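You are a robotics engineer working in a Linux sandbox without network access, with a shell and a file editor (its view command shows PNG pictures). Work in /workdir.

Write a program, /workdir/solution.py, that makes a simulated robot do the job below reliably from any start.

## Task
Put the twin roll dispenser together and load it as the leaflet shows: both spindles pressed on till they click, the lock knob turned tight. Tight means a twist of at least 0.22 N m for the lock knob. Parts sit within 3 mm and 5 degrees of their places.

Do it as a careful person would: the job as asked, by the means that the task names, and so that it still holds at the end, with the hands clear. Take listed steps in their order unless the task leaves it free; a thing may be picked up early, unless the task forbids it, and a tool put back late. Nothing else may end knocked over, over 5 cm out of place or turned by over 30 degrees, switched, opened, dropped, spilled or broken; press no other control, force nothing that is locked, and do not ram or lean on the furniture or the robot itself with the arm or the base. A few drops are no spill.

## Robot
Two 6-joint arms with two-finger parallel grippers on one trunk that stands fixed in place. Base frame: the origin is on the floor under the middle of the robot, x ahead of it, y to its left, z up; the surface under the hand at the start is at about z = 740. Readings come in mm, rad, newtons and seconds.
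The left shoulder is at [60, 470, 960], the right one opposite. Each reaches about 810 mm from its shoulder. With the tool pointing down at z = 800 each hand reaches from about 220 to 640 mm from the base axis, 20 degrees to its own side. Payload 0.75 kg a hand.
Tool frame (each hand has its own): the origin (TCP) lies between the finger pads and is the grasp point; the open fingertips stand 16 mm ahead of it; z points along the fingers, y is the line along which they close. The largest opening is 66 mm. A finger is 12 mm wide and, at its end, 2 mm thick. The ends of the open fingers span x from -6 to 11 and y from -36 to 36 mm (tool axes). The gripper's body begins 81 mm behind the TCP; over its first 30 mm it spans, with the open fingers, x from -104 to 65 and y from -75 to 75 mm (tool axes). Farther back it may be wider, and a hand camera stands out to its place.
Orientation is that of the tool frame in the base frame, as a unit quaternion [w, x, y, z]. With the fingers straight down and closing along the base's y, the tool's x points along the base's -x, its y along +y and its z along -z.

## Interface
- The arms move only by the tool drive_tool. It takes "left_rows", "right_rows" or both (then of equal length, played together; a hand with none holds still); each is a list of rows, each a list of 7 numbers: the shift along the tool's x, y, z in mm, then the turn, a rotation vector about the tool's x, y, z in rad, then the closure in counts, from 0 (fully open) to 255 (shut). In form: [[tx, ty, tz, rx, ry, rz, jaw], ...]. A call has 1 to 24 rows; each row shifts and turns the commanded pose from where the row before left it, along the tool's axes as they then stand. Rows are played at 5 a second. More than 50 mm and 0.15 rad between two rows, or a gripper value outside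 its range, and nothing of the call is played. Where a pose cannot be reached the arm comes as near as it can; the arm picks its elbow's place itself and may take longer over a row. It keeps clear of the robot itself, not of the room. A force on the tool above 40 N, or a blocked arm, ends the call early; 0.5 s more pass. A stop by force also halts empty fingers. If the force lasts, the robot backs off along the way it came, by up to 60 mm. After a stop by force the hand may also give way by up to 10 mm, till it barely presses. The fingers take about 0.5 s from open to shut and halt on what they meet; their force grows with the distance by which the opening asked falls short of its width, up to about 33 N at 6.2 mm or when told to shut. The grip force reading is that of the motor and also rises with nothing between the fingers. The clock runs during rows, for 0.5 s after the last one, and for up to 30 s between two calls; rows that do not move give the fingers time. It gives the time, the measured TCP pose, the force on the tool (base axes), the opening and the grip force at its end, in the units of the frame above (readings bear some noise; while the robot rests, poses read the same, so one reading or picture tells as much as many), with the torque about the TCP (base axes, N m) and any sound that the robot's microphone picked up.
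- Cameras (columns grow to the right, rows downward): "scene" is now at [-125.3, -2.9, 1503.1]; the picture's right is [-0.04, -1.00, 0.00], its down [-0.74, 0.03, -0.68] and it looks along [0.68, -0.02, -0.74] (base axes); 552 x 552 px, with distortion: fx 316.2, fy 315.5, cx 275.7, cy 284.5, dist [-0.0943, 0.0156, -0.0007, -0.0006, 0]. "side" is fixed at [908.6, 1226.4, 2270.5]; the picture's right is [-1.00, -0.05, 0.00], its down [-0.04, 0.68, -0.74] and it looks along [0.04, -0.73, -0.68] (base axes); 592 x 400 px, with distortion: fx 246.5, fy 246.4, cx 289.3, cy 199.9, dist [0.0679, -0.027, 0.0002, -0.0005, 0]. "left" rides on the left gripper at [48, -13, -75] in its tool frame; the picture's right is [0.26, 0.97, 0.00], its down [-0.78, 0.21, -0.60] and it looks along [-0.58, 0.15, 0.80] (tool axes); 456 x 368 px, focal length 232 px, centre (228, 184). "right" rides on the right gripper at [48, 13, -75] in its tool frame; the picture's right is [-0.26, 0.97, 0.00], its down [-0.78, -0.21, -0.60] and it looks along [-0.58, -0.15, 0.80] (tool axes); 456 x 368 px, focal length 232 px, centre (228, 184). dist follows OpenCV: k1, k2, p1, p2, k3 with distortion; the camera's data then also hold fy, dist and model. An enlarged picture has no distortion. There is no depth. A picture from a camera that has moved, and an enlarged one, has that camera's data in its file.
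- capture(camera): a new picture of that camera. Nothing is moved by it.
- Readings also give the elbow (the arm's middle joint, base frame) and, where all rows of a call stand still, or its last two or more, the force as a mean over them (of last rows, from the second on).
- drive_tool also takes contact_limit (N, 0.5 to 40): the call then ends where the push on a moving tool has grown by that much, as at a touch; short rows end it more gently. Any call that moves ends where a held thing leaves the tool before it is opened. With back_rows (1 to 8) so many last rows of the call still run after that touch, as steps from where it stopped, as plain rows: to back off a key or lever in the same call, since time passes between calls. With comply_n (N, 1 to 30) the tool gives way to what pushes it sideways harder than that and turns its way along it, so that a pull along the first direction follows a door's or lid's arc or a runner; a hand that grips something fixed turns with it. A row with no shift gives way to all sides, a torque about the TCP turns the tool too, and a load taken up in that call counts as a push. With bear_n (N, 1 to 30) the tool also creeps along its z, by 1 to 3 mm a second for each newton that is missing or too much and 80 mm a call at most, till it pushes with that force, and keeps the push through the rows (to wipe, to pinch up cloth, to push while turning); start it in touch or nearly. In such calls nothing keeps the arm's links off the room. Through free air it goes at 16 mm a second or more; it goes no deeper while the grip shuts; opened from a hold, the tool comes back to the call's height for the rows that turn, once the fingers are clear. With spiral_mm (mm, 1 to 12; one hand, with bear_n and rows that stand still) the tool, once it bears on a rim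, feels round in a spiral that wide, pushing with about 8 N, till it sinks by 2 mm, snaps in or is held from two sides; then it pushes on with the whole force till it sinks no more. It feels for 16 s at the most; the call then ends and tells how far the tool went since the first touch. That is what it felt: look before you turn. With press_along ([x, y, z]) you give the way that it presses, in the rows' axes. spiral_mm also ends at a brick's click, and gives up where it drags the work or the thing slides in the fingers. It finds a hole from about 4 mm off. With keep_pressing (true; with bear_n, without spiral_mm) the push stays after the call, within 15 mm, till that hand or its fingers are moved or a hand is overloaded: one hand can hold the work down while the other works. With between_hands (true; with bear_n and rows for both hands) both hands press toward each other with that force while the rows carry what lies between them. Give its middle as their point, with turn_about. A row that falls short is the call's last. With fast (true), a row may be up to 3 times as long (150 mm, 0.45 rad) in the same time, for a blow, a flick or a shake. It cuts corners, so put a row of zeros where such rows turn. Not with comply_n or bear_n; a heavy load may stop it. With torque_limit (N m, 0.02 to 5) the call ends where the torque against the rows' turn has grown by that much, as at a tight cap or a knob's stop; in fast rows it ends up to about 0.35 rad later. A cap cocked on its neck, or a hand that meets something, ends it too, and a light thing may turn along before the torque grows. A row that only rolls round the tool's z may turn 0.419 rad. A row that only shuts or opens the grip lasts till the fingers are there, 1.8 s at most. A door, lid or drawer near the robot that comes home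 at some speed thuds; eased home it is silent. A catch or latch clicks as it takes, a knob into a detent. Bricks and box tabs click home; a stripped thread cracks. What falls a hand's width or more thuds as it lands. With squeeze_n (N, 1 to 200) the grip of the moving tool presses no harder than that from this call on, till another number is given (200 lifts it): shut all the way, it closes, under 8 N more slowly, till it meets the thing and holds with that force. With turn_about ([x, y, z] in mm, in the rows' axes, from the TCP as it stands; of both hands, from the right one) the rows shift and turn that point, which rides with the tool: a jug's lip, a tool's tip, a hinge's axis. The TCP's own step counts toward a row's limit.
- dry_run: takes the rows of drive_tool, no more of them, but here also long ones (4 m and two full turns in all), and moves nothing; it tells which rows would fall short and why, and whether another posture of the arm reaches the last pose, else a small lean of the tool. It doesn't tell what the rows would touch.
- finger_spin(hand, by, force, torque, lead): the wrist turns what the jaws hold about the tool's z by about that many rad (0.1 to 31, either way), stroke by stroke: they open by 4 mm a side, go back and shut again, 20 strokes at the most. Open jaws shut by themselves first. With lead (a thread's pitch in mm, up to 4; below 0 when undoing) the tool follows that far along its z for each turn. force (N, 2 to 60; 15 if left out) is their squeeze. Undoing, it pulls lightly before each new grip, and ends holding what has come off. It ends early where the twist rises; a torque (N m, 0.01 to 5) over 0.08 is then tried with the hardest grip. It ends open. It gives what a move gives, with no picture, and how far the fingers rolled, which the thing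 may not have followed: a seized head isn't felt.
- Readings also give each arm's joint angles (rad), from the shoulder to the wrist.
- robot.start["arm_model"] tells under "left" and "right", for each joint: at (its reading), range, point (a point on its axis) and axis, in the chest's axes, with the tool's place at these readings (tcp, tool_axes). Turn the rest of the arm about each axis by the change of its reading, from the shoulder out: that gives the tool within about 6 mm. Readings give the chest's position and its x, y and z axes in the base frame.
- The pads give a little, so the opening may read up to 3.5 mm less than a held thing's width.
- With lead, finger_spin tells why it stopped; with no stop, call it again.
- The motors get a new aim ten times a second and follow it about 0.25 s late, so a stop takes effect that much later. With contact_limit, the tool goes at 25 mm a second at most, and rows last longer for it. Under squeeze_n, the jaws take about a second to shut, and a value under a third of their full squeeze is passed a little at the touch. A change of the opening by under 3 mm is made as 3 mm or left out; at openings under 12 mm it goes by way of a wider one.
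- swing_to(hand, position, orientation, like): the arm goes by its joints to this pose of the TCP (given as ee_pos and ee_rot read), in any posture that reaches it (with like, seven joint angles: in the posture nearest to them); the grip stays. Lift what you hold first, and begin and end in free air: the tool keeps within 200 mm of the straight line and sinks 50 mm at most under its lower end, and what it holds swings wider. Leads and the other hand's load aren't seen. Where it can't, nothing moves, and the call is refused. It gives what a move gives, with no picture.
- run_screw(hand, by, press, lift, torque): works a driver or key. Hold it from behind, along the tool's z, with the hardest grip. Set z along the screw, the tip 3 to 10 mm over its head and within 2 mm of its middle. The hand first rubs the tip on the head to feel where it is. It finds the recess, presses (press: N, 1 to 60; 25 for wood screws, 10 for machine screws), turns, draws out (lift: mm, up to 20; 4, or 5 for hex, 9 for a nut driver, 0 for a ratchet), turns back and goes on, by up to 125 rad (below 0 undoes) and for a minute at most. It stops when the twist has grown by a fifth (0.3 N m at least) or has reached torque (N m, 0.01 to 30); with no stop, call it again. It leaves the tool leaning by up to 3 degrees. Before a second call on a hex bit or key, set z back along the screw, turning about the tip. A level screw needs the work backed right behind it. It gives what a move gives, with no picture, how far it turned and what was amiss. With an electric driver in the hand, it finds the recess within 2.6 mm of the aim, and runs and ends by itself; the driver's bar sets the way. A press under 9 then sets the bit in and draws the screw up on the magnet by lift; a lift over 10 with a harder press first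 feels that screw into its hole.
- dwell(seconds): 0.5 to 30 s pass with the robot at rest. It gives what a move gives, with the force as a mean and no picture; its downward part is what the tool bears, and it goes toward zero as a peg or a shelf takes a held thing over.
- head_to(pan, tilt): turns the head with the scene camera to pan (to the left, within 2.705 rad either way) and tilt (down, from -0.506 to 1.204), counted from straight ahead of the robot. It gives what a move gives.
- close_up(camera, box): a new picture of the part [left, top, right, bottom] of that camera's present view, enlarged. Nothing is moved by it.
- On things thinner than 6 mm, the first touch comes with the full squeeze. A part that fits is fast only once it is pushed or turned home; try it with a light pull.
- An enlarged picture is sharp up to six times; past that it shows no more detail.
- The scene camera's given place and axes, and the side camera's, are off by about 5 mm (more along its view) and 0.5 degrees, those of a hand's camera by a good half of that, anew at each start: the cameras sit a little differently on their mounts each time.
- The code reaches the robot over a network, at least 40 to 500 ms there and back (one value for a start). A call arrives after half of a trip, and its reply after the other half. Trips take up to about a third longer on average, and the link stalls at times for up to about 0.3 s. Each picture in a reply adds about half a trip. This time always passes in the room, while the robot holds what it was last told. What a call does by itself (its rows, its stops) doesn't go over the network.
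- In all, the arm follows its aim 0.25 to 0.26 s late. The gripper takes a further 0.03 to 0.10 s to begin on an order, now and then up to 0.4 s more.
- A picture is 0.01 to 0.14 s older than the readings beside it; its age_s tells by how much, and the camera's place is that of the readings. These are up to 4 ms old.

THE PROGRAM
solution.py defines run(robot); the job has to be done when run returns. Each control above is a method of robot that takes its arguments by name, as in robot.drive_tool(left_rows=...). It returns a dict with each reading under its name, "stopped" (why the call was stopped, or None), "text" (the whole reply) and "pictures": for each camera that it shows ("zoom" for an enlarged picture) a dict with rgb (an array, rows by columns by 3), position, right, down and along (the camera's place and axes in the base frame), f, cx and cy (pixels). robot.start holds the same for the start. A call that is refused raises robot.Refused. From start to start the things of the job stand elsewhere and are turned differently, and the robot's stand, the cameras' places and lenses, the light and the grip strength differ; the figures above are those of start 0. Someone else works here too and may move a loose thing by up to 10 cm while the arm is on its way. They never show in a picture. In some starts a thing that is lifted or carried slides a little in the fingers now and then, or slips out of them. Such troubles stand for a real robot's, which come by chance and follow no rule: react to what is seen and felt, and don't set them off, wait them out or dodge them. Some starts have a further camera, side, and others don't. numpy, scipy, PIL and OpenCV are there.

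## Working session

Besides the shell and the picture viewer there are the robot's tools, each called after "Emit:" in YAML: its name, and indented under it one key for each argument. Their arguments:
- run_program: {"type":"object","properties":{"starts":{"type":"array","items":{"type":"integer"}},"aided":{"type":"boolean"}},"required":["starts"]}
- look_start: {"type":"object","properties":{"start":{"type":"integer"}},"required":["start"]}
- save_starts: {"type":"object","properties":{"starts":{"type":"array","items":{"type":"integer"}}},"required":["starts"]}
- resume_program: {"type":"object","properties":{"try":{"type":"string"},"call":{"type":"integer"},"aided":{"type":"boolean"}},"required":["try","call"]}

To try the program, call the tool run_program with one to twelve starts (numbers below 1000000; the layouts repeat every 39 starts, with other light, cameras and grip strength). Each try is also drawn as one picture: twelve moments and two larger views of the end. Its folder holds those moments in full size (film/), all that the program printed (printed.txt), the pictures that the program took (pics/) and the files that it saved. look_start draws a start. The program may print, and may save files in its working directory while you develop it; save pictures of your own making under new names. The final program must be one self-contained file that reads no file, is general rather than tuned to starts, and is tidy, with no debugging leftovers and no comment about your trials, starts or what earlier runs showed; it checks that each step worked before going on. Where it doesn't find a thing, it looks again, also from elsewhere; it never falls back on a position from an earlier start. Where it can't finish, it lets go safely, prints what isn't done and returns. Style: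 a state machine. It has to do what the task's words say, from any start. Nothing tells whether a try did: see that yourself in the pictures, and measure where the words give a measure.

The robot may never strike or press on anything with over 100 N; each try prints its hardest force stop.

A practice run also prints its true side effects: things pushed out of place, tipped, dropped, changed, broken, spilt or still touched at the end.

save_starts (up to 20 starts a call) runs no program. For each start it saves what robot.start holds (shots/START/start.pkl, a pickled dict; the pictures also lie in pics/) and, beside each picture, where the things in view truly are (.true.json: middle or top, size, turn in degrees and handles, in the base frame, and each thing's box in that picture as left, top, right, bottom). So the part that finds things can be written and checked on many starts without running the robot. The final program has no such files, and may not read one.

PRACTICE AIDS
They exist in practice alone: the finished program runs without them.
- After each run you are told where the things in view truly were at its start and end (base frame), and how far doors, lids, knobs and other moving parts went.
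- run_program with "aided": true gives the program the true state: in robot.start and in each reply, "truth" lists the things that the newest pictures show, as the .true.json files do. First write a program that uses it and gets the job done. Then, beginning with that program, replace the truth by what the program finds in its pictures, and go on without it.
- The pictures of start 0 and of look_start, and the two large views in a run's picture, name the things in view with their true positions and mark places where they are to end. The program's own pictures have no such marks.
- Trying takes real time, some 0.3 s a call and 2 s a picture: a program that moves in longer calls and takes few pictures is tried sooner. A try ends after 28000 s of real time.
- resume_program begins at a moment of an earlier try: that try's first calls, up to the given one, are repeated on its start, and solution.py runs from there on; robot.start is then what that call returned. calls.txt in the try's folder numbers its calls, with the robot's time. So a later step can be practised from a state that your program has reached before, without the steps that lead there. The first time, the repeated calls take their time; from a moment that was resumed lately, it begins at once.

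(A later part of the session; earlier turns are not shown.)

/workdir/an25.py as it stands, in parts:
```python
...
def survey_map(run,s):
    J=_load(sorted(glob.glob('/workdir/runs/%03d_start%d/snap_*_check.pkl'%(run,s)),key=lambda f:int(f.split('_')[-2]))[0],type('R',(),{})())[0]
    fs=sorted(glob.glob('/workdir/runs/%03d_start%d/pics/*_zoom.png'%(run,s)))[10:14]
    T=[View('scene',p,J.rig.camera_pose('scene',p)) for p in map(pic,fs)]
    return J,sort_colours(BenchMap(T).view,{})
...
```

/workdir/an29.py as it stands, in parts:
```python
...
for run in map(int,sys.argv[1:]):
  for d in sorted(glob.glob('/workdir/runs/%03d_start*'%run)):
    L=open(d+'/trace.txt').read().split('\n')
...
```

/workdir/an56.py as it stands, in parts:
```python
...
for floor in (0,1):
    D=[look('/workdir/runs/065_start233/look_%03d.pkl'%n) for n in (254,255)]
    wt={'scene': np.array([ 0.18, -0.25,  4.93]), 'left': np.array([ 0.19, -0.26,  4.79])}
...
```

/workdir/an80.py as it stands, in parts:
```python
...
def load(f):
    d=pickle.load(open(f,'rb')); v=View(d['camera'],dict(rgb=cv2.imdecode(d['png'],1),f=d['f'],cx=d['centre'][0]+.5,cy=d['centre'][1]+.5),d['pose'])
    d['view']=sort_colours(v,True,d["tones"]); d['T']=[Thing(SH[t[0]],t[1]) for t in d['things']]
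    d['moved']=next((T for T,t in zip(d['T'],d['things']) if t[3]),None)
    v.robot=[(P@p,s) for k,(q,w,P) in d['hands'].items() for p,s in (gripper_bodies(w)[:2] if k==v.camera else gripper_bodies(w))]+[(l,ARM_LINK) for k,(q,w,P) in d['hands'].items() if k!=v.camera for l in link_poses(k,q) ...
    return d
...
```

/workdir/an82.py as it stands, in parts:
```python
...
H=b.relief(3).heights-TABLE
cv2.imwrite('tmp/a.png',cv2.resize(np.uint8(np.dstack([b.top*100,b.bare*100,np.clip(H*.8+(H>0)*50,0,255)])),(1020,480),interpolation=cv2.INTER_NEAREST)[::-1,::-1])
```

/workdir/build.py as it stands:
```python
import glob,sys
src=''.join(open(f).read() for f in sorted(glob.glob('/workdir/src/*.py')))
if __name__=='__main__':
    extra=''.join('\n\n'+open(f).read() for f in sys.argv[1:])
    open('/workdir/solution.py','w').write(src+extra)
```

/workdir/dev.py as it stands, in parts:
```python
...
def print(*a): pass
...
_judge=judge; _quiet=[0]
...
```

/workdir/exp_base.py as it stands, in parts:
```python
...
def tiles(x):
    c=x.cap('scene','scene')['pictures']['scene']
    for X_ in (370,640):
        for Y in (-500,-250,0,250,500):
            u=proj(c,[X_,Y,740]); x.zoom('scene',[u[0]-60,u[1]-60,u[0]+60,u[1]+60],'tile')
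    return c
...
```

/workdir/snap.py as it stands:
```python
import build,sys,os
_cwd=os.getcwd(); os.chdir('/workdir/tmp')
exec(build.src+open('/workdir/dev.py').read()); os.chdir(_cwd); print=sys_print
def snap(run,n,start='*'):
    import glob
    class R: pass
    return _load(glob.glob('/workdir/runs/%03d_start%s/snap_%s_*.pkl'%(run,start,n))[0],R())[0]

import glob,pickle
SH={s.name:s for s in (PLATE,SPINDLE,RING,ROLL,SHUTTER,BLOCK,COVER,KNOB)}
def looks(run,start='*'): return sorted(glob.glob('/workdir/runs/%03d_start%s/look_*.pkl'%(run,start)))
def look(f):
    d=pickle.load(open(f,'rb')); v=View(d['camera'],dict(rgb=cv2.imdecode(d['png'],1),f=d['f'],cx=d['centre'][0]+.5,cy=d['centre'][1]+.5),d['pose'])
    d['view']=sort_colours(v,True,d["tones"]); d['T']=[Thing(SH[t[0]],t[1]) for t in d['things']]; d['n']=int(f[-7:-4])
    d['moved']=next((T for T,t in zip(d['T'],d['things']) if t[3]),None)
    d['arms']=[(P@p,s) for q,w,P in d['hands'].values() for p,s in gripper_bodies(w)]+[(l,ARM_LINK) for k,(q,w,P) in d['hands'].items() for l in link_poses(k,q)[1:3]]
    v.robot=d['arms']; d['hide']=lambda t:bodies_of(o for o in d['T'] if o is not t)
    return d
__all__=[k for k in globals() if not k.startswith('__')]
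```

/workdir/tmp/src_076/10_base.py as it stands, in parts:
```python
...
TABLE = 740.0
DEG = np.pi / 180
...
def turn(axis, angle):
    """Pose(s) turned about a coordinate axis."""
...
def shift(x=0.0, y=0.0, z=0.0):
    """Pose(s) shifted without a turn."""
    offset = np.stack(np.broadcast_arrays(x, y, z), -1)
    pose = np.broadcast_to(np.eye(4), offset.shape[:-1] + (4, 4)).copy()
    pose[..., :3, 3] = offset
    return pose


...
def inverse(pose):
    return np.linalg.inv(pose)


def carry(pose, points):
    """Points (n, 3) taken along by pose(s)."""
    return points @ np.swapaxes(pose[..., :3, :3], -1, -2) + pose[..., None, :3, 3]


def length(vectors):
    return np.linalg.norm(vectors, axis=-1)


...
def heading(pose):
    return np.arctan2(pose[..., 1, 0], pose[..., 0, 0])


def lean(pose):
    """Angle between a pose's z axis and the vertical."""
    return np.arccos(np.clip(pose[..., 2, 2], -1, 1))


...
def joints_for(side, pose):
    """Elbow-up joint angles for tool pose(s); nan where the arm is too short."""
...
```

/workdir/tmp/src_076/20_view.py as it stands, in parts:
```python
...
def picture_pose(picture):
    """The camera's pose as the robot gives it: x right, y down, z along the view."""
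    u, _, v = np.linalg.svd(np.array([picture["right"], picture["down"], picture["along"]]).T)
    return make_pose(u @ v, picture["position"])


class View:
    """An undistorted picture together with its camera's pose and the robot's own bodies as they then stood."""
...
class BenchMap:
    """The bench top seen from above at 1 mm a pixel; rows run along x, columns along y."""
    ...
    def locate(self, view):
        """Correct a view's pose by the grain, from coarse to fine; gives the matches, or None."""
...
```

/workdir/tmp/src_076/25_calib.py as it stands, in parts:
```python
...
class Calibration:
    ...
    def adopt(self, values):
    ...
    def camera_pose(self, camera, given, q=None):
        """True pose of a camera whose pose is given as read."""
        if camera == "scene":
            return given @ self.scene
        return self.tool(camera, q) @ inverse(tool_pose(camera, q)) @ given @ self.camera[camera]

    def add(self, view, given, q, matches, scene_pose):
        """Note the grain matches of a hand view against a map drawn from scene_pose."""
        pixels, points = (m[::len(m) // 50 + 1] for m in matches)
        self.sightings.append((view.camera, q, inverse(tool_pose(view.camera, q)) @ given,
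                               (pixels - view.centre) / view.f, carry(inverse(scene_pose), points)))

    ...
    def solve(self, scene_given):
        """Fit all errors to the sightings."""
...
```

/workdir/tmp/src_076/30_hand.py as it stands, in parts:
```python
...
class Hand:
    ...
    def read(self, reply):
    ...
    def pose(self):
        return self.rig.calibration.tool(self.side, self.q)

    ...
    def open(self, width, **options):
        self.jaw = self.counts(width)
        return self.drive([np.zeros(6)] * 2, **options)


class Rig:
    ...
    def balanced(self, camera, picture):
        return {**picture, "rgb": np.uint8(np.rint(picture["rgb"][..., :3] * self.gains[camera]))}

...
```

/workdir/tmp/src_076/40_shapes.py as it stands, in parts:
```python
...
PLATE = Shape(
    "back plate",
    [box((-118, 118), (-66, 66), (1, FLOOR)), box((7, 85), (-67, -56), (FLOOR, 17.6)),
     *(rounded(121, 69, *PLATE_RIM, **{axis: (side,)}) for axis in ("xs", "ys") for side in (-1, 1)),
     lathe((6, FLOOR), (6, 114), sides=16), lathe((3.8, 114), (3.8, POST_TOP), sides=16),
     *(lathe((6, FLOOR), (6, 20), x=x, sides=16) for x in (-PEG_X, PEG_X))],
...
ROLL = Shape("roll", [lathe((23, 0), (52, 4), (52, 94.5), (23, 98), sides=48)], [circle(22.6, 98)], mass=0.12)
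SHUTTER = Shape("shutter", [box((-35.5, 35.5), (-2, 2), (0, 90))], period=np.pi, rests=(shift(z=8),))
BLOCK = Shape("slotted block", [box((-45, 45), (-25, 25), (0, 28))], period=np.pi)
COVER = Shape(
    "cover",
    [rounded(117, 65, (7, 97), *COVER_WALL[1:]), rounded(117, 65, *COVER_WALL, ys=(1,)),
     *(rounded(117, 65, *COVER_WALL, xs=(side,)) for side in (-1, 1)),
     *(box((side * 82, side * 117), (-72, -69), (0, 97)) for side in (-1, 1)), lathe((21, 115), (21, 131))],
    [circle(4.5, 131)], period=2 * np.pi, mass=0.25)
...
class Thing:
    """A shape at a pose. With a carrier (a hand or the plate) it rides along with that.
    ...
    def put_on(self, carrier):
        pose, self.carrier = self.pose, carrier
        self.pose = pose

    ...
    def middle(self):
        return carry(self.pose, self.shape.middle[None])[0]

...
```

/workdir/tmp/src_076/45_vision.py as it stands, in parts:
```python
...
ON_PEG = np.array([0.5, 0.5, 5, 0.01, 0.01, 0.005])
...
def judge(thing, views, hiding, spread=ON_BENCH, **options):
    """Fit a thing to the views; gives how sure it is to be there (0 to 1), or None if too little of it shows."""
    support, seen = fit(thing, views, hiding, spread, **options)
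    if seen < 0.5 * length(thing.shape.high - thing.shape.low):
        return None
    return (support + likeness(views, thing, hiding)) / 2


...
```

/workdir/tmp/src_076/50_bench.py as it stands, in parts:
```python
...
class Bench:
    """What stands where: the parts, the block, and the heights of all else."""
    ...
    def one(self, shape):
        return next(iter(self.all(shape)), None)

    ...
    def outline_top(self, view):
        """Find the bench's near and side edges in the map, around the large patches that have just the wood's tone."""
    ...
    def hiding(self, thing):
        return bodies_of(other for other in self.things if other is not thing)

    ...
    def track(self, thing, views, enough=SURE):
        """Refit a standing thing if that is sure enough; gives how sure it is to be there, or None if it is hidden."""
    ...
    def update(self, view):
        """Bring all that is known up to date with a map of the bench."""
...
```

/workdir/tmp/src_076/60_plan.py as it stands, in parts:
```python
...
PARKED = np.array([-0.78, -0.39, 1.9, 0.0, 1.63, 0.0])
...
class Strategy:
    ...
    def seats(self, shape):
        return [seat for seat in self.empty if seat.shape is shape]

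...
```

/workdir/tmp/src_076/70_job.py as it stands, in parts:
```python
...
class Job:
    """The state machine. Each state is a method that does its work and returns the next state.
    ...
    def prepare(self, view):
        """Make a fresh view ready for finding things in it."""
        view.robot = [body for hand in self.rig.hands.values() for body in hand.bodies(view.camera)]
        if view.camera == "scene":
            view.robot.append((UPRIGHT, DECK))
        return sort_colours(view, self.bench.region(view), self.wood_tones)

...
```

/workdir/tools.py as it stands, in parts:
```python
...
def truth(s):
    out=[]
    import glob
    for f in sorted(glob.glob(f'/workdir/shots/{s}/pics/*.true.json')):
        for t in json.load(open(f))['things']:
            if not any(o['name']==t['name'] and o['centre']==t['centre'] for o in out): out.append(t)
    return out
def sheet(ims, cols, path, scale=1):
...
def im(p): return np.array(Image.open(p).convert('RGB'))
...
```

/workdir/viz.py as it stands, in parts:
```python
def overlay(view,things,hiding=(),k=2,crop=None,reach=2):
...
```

```bash
cd /workdir; cat > replay.py <<'EOF'
import build,sys,json,glob,tools,pickle,os; exec(build.src); exec(open('/workdir/viz.py').read())
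np.set_printoptions(precision=2,suppress=True,linewidth=200)
class Rep:
    def __init__(s,run,k):
        s.d='/workdir/runs/%03d_start%d/pics/'%(run,k)
        class F: Refused=Exception; start=tools.load(k)
        s.J=Job(F); s.rig=s.J.rig; s.files=sorted(glob.glob(s.d+'*.png'),key=lambda f:int(os.path.basename(f).split('_')[0]))
        c='/workdir/tmp/cal_%d_%d.pkl'%(run,k)
        if os.path.exists(c): s.rig.calibration.adopt(pickle.load(open(c,'rb')))
        else:
            fs=s.files[4:34]; tiles=[s.pic(f)[1] for f in fs[:10]]; given=picture_pose(tiles[0]); grain=BenchMap([View('scene',t,given) for t in tiles])
            for f in fs[10:]:
                side,p=s.pic(f); v=View(side,p,picture_pose(p))
                if m:=grain.locate(v): s.rig.calibration.add(v,picture_pose(p),joints_for(side,picture_pose(p)@inverse(s.rig.mounts[side])),m,given)
            s.rig.calibration.solve(given); pickle.dump(s.rig.calibration.values,open(c,'wb'))
        for h in s.rig.hands.values(): h.q=PARKED.copy()
    def pic(s,f,cam=None):
        if isinstance(f,int): f=glob.glob(s.d+'%03d_*.png'%f)[0]
        p=json.load(open(f[:-3]+'json')); p['rgb']=tools.im(f); name=f[:-4].split('_')[-1]
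        cam=cam or (name if name!='zoom' else 'scene')
        return cam,s.rig.balanced(cam,p)
    def view(s,n,cam=None):
        cam,p=s.pic(n,cam)
        if cam!='scene': s.rig.hands[cam].q=joints_for(cam,picture_pose(p)@inverse(s.rig.mounts[cam]))
        return View(cam,p,s.rig.camera_pose(cam,p))
    def map(s,n):
        v=BenchMap([s.view(n+i) for i in range(4)]).view
        if not s.J.bench.top.any(): s.J.bench.outline_top(v)
        return s.J.prepare(v)
__all__=[k for k in globals() if not k.startswith('__')]
EOF
cat > an85.py <<'EOF'
from replay import *
R=Rep(76,322); J=R.J; B=J.bench
B.update(R.map(66)); print([(t.shape.name,t.middle.round()) for t in B.things])
B.things=[t for t in B.things if t.shape in (COVER,SHUTTER,BLOCK,PLATE)]
P=J.plate
for s in J.seats[:6]:
    t=Thing(s.shape,P.pose@s.pose); t.put_on(P); B.things.append(t); s.part=t
M=R.map(460); v=J.prepare(R.view(464))
best=[]
for x in range(340,400,6):
  for y in range(-90,-30,6):
    P.pose=shift(x,y,TABLE)@turn(Z,0); sc=judge(P,[M],B.hiding(P)); best.append((sc or 0,P.pose))
sc,P.pose=max(best,key=lambda e:e[0]); print(sc,P.middle,heading(P.pose)/DEG)
print('track',B.track(P,[v]),P.middle,heading(P.pose)/DEG)
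for s in J.seats[4:6]:
    part=s.part; print('roll',part.middle)
    for h in np.arange(0,106,9):
        seen=Thing(ROLL,shift(z=h)@part.pose); sc=judge(seen,[v],B.hiding(part),ON_PEG,frame=seen.pose); print('  ',h,round(sc or 0,2),seen.middle-part.middle,round(lean(seen.pose)/DEG,1))
cv2.imwrite('tmp/a.png',overlay(v,B.things,[],2)[...,::-1]); pickle.dump(P.pose,open('tmp/p322.pkl','wb'))
EOF
python3 an85.py
```

```text
[('cover', array([ 573., -312.,  806.])), ('roll', array([563., 266., 789.])), ('roll', array([538., 469., 789.])), ('slotted block', array([ 370., -199.,  754.])), ('shutter', array([ 370., -199.,  793.])), ('back plate', array([504.,  49., 812.])), ('spindle', array([416., 311., 758.])), ('spindle', array([333., -54., 758.])), ('brake ring', array([326., 130., 745.])), ('brake ring', array([416., 426., 745.])), ('lock knob', array([ 281., -201.,  751.]))]
0.7425954344300859 [391.46 -47.56 811.5 ] 2.3808600209007937
track 0.8137083965799965 [391.33 -47.51 811.5 ] 2.376944208091344
roll [327.38 -50.17 803.  ]
   0 0.71 [ 0.13 -0.53  6.23] 0.7
   9 0.72 [-0.12 -0.51  6.81] 0.9
   18 0.73 [-0.47 -0.48  7.56] 1.0
   27 0.68 [-0.22 -0.53  8.08] 0.5
   36 0.31 [ 0.08 -0.16 33.41] 0.3
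   45 0.28 [-0.   -0.04 45.32] 0.1
   54 0.27 [-0.35  0.01 47.6 ] 0.3
   63 0.24 [-0.14  0.15 64.02] 0.1
   72 0.25 [-0.28 -0.14 64.58] 0.3
   81 0.19 [ 0.14  0.42 82.94] 0.3
   90 0.17 [ 0.19  0.88 92.66] 0.7
   99 0.15 [ 0.    1.23 97.92] 0.8
roll [455.27 -44.86 803.  ]
   0 0.82 [-0.34 -1.83 -1.6 ] 0.8
   9 0.82 [-0.41 -1.85 -1.51] 0.7
   18 0.32 [-0.35 -1.87 13.41] 1.0
   27 0.26 [-0.03 -2.07 29.29] 1.1
   36 0.25 [-0.19 -2.04 31.7 ] 1.0
   45 0.22 [-0.18 -2.07 41.68] 1.0
   54 0.18 [ 0.03 -1.96 56.2 ] 0.7
   63 0.16 [-0.02 -1.91 64.32] 0.7
   72 0.14 [-0.18 -1.22 71.35] 0.6
   81 0.13 [-0.2  -0.81 75.38] 0.5
   90 0.11 [-0.04 -1.06 90.96] 0.6
   99 0.08 [-0.1  -0.56 92.16] 0.2
```

```bash
cd /workdir; cat > an86.py <<'EOF'
from snap import *
import sys,collections
rows=[]
for run in map(int,sys.argv[2:]):
  for d in sorted(glob.glob('/workdir/runs/%03d_start*'%run)):
    for sf in sorted(glob.glob(d+'/snap_*_check.pkl')):
        n=int(sf.split('/')[-1].split('_')[1]); lf=d+'/look_%03d.pkl'%(n+1)
        if not os.path.exists(lf) or pickle.load(open(lf,'rb'))['state']!='check': continue
        L=look(lf); part=L['moved']
        if part is None or part.shape is SHUTTER: continue
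        B=Bench(); B.things=L['T']; P=B.one(PLATE)
        for T,t in zip(L['T'],L['things']):
            if t[2] is True: T.put_on(P)
        if part.shape is not COVER: B.track(P,[L['view']])
        tr_=[t for t in L['truth'] or [] if KIND.get(t['name']) is part.shape]; t=min(tr_,key=lambda t:length(np.array(t['centre'])-part.middle)) if tr_ else None
        out=[]
        for lat in (0.5,3):
            seen=Thing(part.shape,part.pose); sc=_judge(seen,[L['view']],B.hiding(part),ON_PEG*(lat/.5,lat/.5,1,1,1,1),frame=seen.pose) or 0
            out+=[sc,(seen.middle-part.middle)[2],lean(seen.pose)/DEG]
        rows.append((part.shape.name,d[-12:],n,t['centre'][2]-part.middle[2] if t else np.nan,*out))
pickle.dump(rows,open(sys.argv[1],'wb'))
EOF
export OMP_NUM_THREADS=1 OPENBLAS_NUM_THREADS=1; time (python3 an86.py tmp/c1.pkl 64 65 66 & python3 an86.py tmp/c2.pkl 67 72; wait); python3 - <<'EOF'
import pickle,numpy as np
np.set_printoptions(precision=2,suppress=True,linewidth=200)
R=pickle.load(open('/workdir/tmp/c1.pkl','rb'))+pickle.load(open('/workdir/tmp/c2.pkl','rb'))
for k in sorted({r[0] for r in R}):
    A=np.array([r[3:] for r in R if r[0]==k]); ok=abs(A[:,0])<2
    print(k,len(A),ok.sum()); 
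    for name,j in (('score',1),('dz',2),('lean',3),('score3',4),('dz3',5),('lean3',6)): print('   ',name,np.percentile(A[ok,j],(0,2,10,50,90,98,100)))
    for r in R:
        if r[0]==k and not abs(r[3])<2: print('    odd',r[1:3],np.array(r[3:]))
EOF
```

```text
brake ring 120 120
    score [0.7  0.78 0.86 0.93 0.96 0.97 0.99]
    dz [-1.54 -1.39 -1.02  0.18  1.17  1.58  1.86]
    lean [0.01 0.02 0.03 0.13 0.23 0.27 0.31]
    score3 [0.71 0.73 0.84 0.92 0.96 0.98 0.98]
    dz3 [-1.83 -1.61 -1.17 -0.53  0.05  0.35  0.46]
    lean3 [0.   0.01 0.01 0.03 0.07 0.09 0.12]
cover 58 58
    score [0.86 0.92 0.93 0.97 0.98 0.99 0.99]
    dz [-0.97 -0.69 -0.39  0.13  0.82  1.36  1.41]
    lean [0.01 0.03 0.04 0.11 0.3  0.38 0.39]
    score3 [0.87 0.9  0.93 0.97 0.98 0.99 0.99]
    dz3 [-7.12 -1.77 -0.83  0.15  1.67  2.16  2.29]
    lean3 [0.02 0.02 0.05 0.12 0.27 0.5  1.3 ]
roll 117 117
    score [0.61 0.69 0.74 0.78 0.87 0.91 0.92]
    dz [-4.07 -3.83 -2.95  0.33  2.44  3.13  4.27]
    lean [0.07 0.1  0.17 0.42 0.87 1.19 1.36]
    score3 [0.69 0.71 0.78 0.83 0.89 0.91 0.93]
    dz3 [-3.83 -3.58 -2.67 -1.56  0.33  1.42  1.88]
    lean3 [0.   0.02 0.05 0.15 0.4  0.52 0.7 ]
real	0m53.320s
user	1m28.213s
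sys	0m0.957s
```

View /workdir/runs/076_start313/film.png

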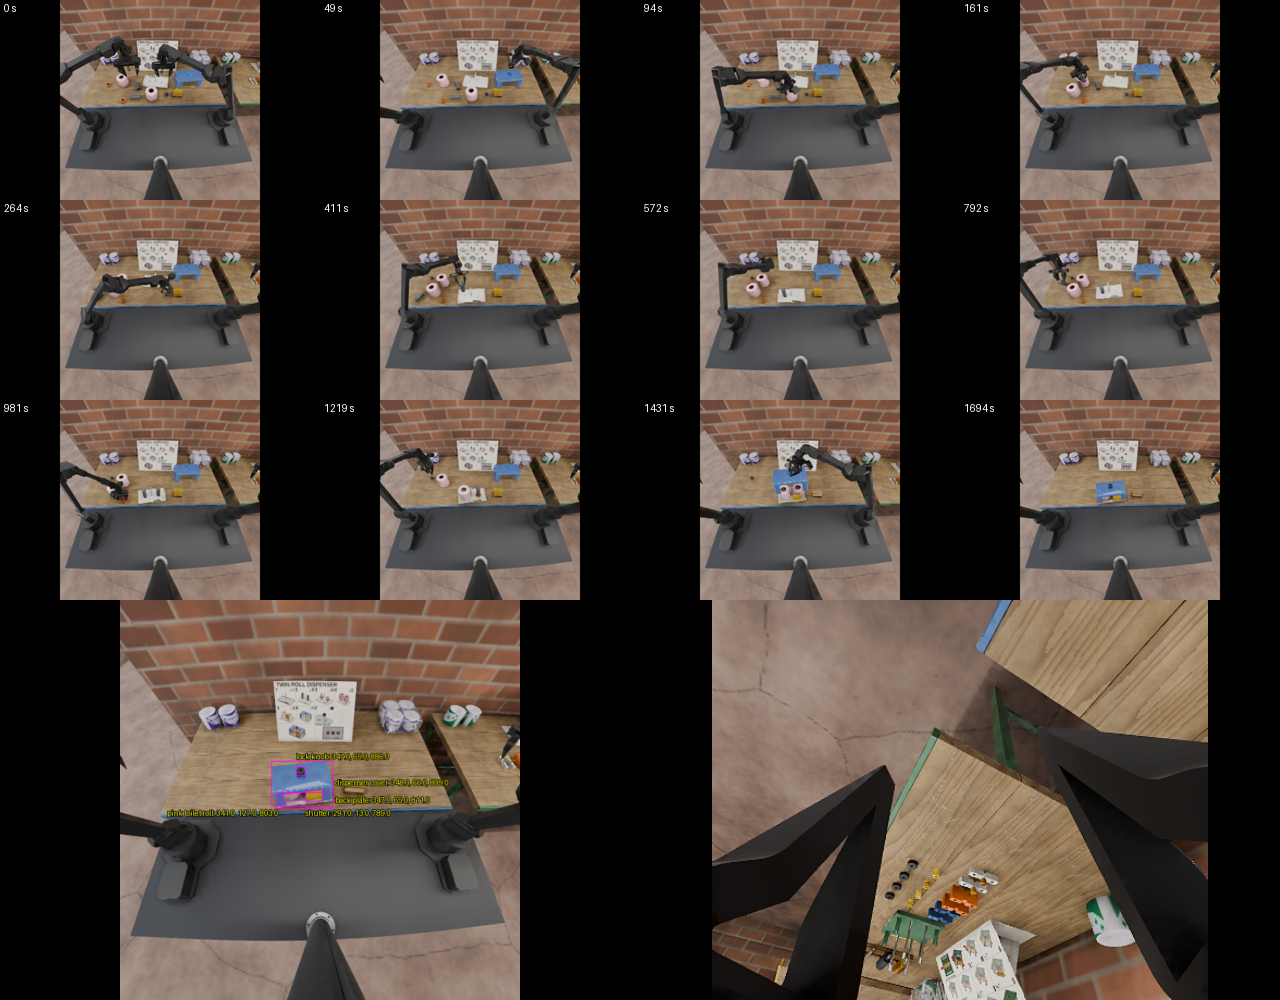

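View /workdir/runs/076_start317/film.png

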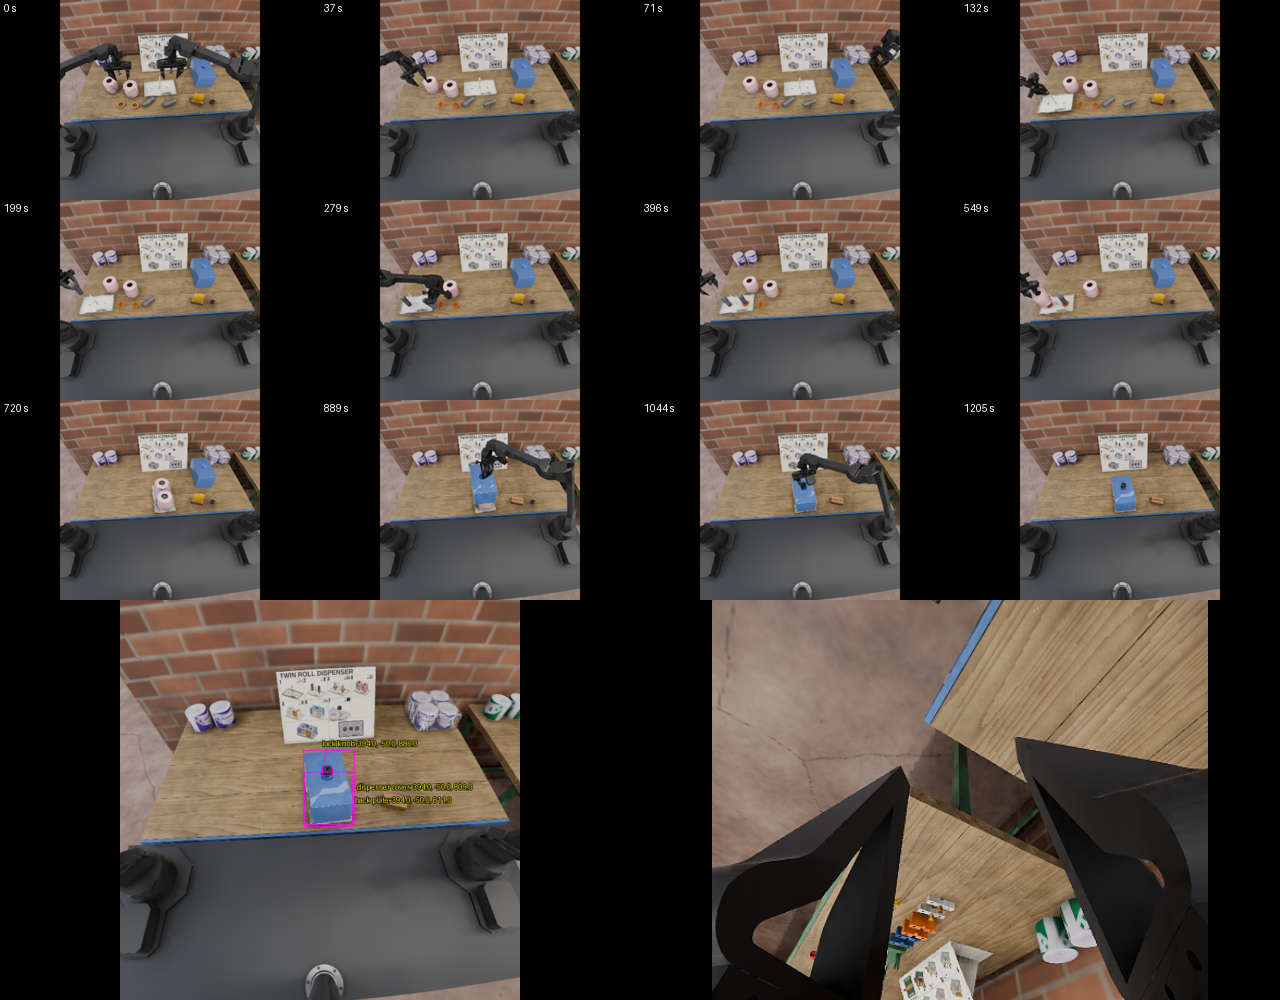

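```bash
cd /workdir; cat > an87.py <<'EOF'
from snap import *
import sys
rows=[]
for run in (64,65,66,67,72):
  for d in sorted(glob.glob('/workdir/runs/%03d_start*'%run)):
    best={}
    for lf in sorted(glob.glob(d+'/look_*.pkl')):
        L=pickle.load(open(lf,'rb')); T=L['truth'] or []
        P=[t for t in T if t['name']=='back plate']
        if not P: continue
        F=shift(*P[0]['centre'][:2],TABLE)@turn(Z,P[0]['yaw']*DEG)
        for t in T:
            if t['name']=='pink toilet roll' and abs(t['centre'][2]-803)<1.5:
                c=carry(inverse(F),np.array([t['centre']]))[0]
                if abs(abs(c[0])-64)<8 and abs(c[1])<8: best.setdefault(np.sign(c[0]),[]).append((L['state'],c[0]-64*np.sign(c[0]),c[1]))
    for k,v in best.items(): rows.append((d[-12:],np.hypot(*v[0][1:]),np.hypot(*v[-1][1:]),v[-1][0],v[-1][1]*k,v[-1][2]))
A=np.array([r[1:3] for r in rows]); print(len(A)); print(np.percentile(A,(0,10,25,50,75,90,98,100),axis=0).T)
print(sorted(np.round(A[:,1],1)))
print([t for t in T if t['name'] in('pink toilet roll','roll spindle','brake ring')][:4])
print([t for t in tools.truth(322) if t['name'] in('pink toilet roll','roll spindle')][::2])
EOF
sed -i '1a import tools' an87.py; python3 an87.py
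```

```text
117
[[0.93 1.86 2.28 2.88 3.46 3.97 4.17 4.73]
 [0.24 1.14 1.61 2.15 2.76 3.14 3.49 3.71]]
[np.float64(0.2), np.float64(0.2), np.float64(0.4), np.float64(0.6), np.float64(0.6), np.float64(0.6), np.float64(0.7), np.float64(0.8), np.float64(1.0), np.float64(1.0), np.float64(1.1), np.float64(1.1), np.float64(1.2), np.float64(1.2), np.float64(1.2), np.float64(1.3), np.float64(1.3), np.float64(1.3), np.float64(1.4), np.float64(1.4), np.float64(1.5), np.float64(1.5), np.float64(1.5), np.float64(1.5), np.float64(1.5), np.float64(1.5), np.float64(1.5), np.float64(1.6), np.float64(1.6), np.float64(1.6), np.float64(1.6), np.float64(1.6), np.float64(1.7), np.float64(1.7), np.float64(1.7), np.float64(1.7), np.float64(1.7), np.float64(1.7), np.float64(1.7), np.float64(1.7), np.float64(1.8), np.float64(1.8), np.float64(1.8), np.float64(1.8), np.float64(1.9), np.float64(1.9), np.float64(1.9), np.float64(1.9), np.float64(1.9), np.float64(1.9), np.float64(2.0), np.float64(2.0), np.float64(2.0), np.float64(2.0), np.float64(2.1), np.float64(2.1), np.float64(2.1), np.float64(2.1), np.float64(2.2), np.float64(2.2), np.float64(2.2), np.float64(2.2), np.float64(2.2), np.float64(2.2), np.float64(2.2), np.float64(2.3), np.float64(2.3), np.float64(2.3), np.float64(2.4), np.float64(2.4), np.float64(2.4), np.float64(2.4), np.float64(2.4), np.float64(2.5), np.float64(2.5), np.float64(2.5), np.float64(2.5), np.float64(2.5), np.float64(2.6), np.float64(2.6), np.float64(2.7), np.float64(2.7), np.float64(2.7), np.float64(2.7), np.float64(2.7), np.float64(2.7), np.float64(2.7), np.float64(2.8), np.float64(2.8), np.float64(2.8), np.float64(2.8), np.float64(2.8), np.float64(2.8), np.float64(2.9), np.float64(2.9), np.float64(2.9), np.float64(2.9), np.float64(3.0), np.float64(3.0), np.float64(3.0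), np.float64(3.0), np.float64(3.1), np.float64(3.1), np.float64(3.1), np.float64(3.1), np.float64(3.2), np.float64(3.2), np.float64(3.2), np.float64(3.2), np.float64(3.2), np.float64(3.2), np.float64(3.3), np.float64(3.4), np.float64(3.4), np.float64(3.5), np.float64(3.6), np.float64(3.7)]
[{'name': 'brake ring', 'centre': [396.0, -99.0, 749.0], 'size': [56.0, 56.0, 10.0], 'yaw': -121.0, 'tilt': 0, 'foot_top_z': [744.0, 754.0]}, {'name': 'pink toilet roll', 'centre': [374.0, 24.0, 803.0], 'size': [104.0, 104.0, 98.0], 'yaw': 4.0, 'tilt': 0, 'foot_top_z': [754.0, 852.0]}, {'name': 'brake ring', 'centre': [373.0, 25.0, 749.0], 'size': [56.0, 56.0, 10.0], 'yaw': -93.0, 'tilt': 0, 'foot_top_z': [744.0, 754.0]}, {'name': 'pink toilet roll', 'centre': [395.0, -99.0, 803.0], 'size': [104.0, 104.0, 98.0], 'yaw': -58.0, 'tilt': 0, 'foot_top_z': [754.0, 852.0]}]
[{'name': 'pink toilet roll', 'centre': [560.0, 269.0, 789.0], 'size': [104.0, 104.0, 98.0], 'yaw': 96.0, 'tilt': 0, 'foot_top_z': [740.0, 838.0], 'box': [128, 123, 204, 214]}, {'name': 'roll spindle', 'centre': [333.0, -51.0, 758.0], 'size': [36.0, 36.0, 104.0], 'yaw': 96.0, 'tilt': 90, 'foot_top_z': [740.0, 776.0]}]
```

```bash
cd /workdir; python3 - <<'EOF'
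import glob,os
for k in (317,313):
    calls=[l.split() for l in open('/workdir/runs/076_start%d/calls.txt'%k)]
    pc=[c for c in calls if c[3] in('close_up','capture')]
    fs=sorted(glob.glob('/workdir/runs/076_start%d/pics/*.png'%k),key=lambda f:int(os.path.basename(f).split('_')[0]))[4:]
    print(k,len(pc),len(fs)); print(' '.join('%s@%s:%.0f'%(os.path.basename(f).split('_')[0],c[0],float(c[1])) for f,c in zip(fs,pc) if (740<float(c[1])<900 if k==317 else 240<float(c[1])<1000)))
EOF
```

```text
317 161 161
434@385:756 435@386:757 439@389:762 440@390:762 459@409:796 460@410:797 469@418:820 470@419:820 471@420:821 472@421:821 473@422:823 476@425:832 479@428:841 480@429:841 492@440:874 493@441:874 498@446:882 499@447:882
313 240 240
160@132:249 162@133:250 163@134:250 164@135:250 169@139:266 170@140:266 191@159:305 192@160:305 193@161:305 194@162:305 199@166:323 200@167:323 224@188:375 225@189:375 226@190:375 227@191:375 230@194:387 231@195:388 241@204:409 242@205:409 246@208:412 247@209:413 264@225:442 265@226:442 266@227:442 267@228:442 270@231:452 271@232:452 280@240:470 281@241:470 284@244:474 285@245:474 308@266:512 309@267:512 310@268:512 311@269:512 314@272:523 315@273:523 322@280:532 323@281:532 352@308:580 353@309:580 354@310:580 355@311:580 369@324:614 370@325:614 371@326:614 372@327:614 375@330:625 376@331:625 383@337:637 384@338:637 385@339:637 386@340:637 389@343:648 390@344:648 398@352:666 399@353:667 403@356:670 404@357:670 406@359:672 407@360:672 412@365:678 413@366:678 435@387:716 436@388:716 437@389:716 438@390:716 442@394:732 443@395:733 444@396:733 445@397:733 448@400:745 451@402:749 453@404:754 455@406:758 461@412:783 470@420:811 471@421:811 472@422:811 473@423:811 486@435:837 487@436:838 488@437:838 489@438:838 493@442:852 494@443:852 512@460:886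 513@461:887 514@462:887 515@463:887 518@466:899 519@467:899 529@477:920 530@478:920 535@483:927 536@484:927 555@502:962 556@503:962 557@504:962 558@505:962 561@508:974 562@509:974 571@517:988 572@518:988 577@523:994 578@524:994
```

```bash
cd /workdir; cat > an88.py <<'EOF'
from snap import *
import sys
rows={}
for run in (64,65,66,67,72):
  for d in sorted(glob.glob('/workdir/runs/%03d_start*'%run)):
    seen=set()
    for lf in sorted(glob.glob(d+'/look_*.pkl')):
        L=pickle.load(open(lf,'rb')); T=L['truth'] or []
        P=[t for t in T if t['name']=='back plate']
        if not P or P[0]['centre'][2]>812: continue
        F=shift(*P[0]['centre'][:2],TABLE)@turn(Z,P[0]['yaw']*DEG)
        for t in T:
            z={'pink toilet roll':803,'roll spindle':796,'brake ring':749,'shutter':789,'lock knob':886,'dispenser cover':809}.get(t['name'])
            key=(t['name'],tuple(t['centre']),tuple(P[0]['centre']))
            if z and abs(t['centre'][2]-z)<.6 and key not in seen:
                seen.add(key); c=carry(inverse(F),np.array([t['centre']]))[0]
                if abs(c[0])<75 and abs(c[1])<70: rows.setdefault((t['name'],np.sign(c[0]) if z in(803,796,749) else 0),[]).append(c[:2])
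for k in sorted(rows): A=np.array(rows[k]); print(k,len(A),A.mean(0),A.std(0),A.min(0),A.max(0))
EOF
python3 an88.py; python3 - <<'EOF'
import sys; sys.path.insert(0,'/workdir')
from tools import *
def S(k,ns,path):
    ims=[im('/workdir/runs/076_start%d/pics/%03d_zoom.png'%(k,n)) for n in ns]
    sheet([cv2.resize(i,(i.shape[1]*380//i.shape[0],380),interpolation=cv2.INTER_AREA) for i in ims],4,path)
S(313,(169,170,191,199,200,224,241,242,246,247,284,285),'/workdir/tmp/a.png'); S(317,(459,473,476),'/workdir/tmp/b.png')
EOF
```

```text
('brake ring', np.float64(-1.0)) 698 [-63.07  -0.01] [0.54 0.64] [-64.38  -1.8 ] [-61.61   1.98]
('brake ring', np.float64(1.0)) 712 [63.1   0.07] [0.56 0.61] [61.72 -1.6 ] [64.41  2.  ]
('dispenser cover', 0) 389 [-0.08  0.14] [0.61 0.67] [-1.11 -1.41] [1.41 1.38]
('lock knob', 0) 103 [ 0. -0.] [0. 0.] [-0. -0.] [0. 0.]
('pink toilet roll', np.float64(-1.0)) 562 [-62.52  -0.02] [1.31 1.78] [-66.02  -3.82] [-59.84   3.85]
('pink toilet roll', np.float64(1.0)) 594 [63.17  1.01] [1.51 1.36] [59.46 -2.92] [66.27  3.83]
('roll spindle', np.float64(-1.0)) 797 [-62.99   0.02] [0.36 0.52] [-63.95  -1.43] [-61.98   1.3 ]
('roll spindle', np.float64(1.0)) 778 [62.98  0.  ] [0.37 0.52] [62.01 -1.34] [63.95  1.49]
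('shutter', 0) 488 [ 45.96 -61.49] [0.64 1.39] [ 43.8  -64.95] [ 47.72 -57.78]
```

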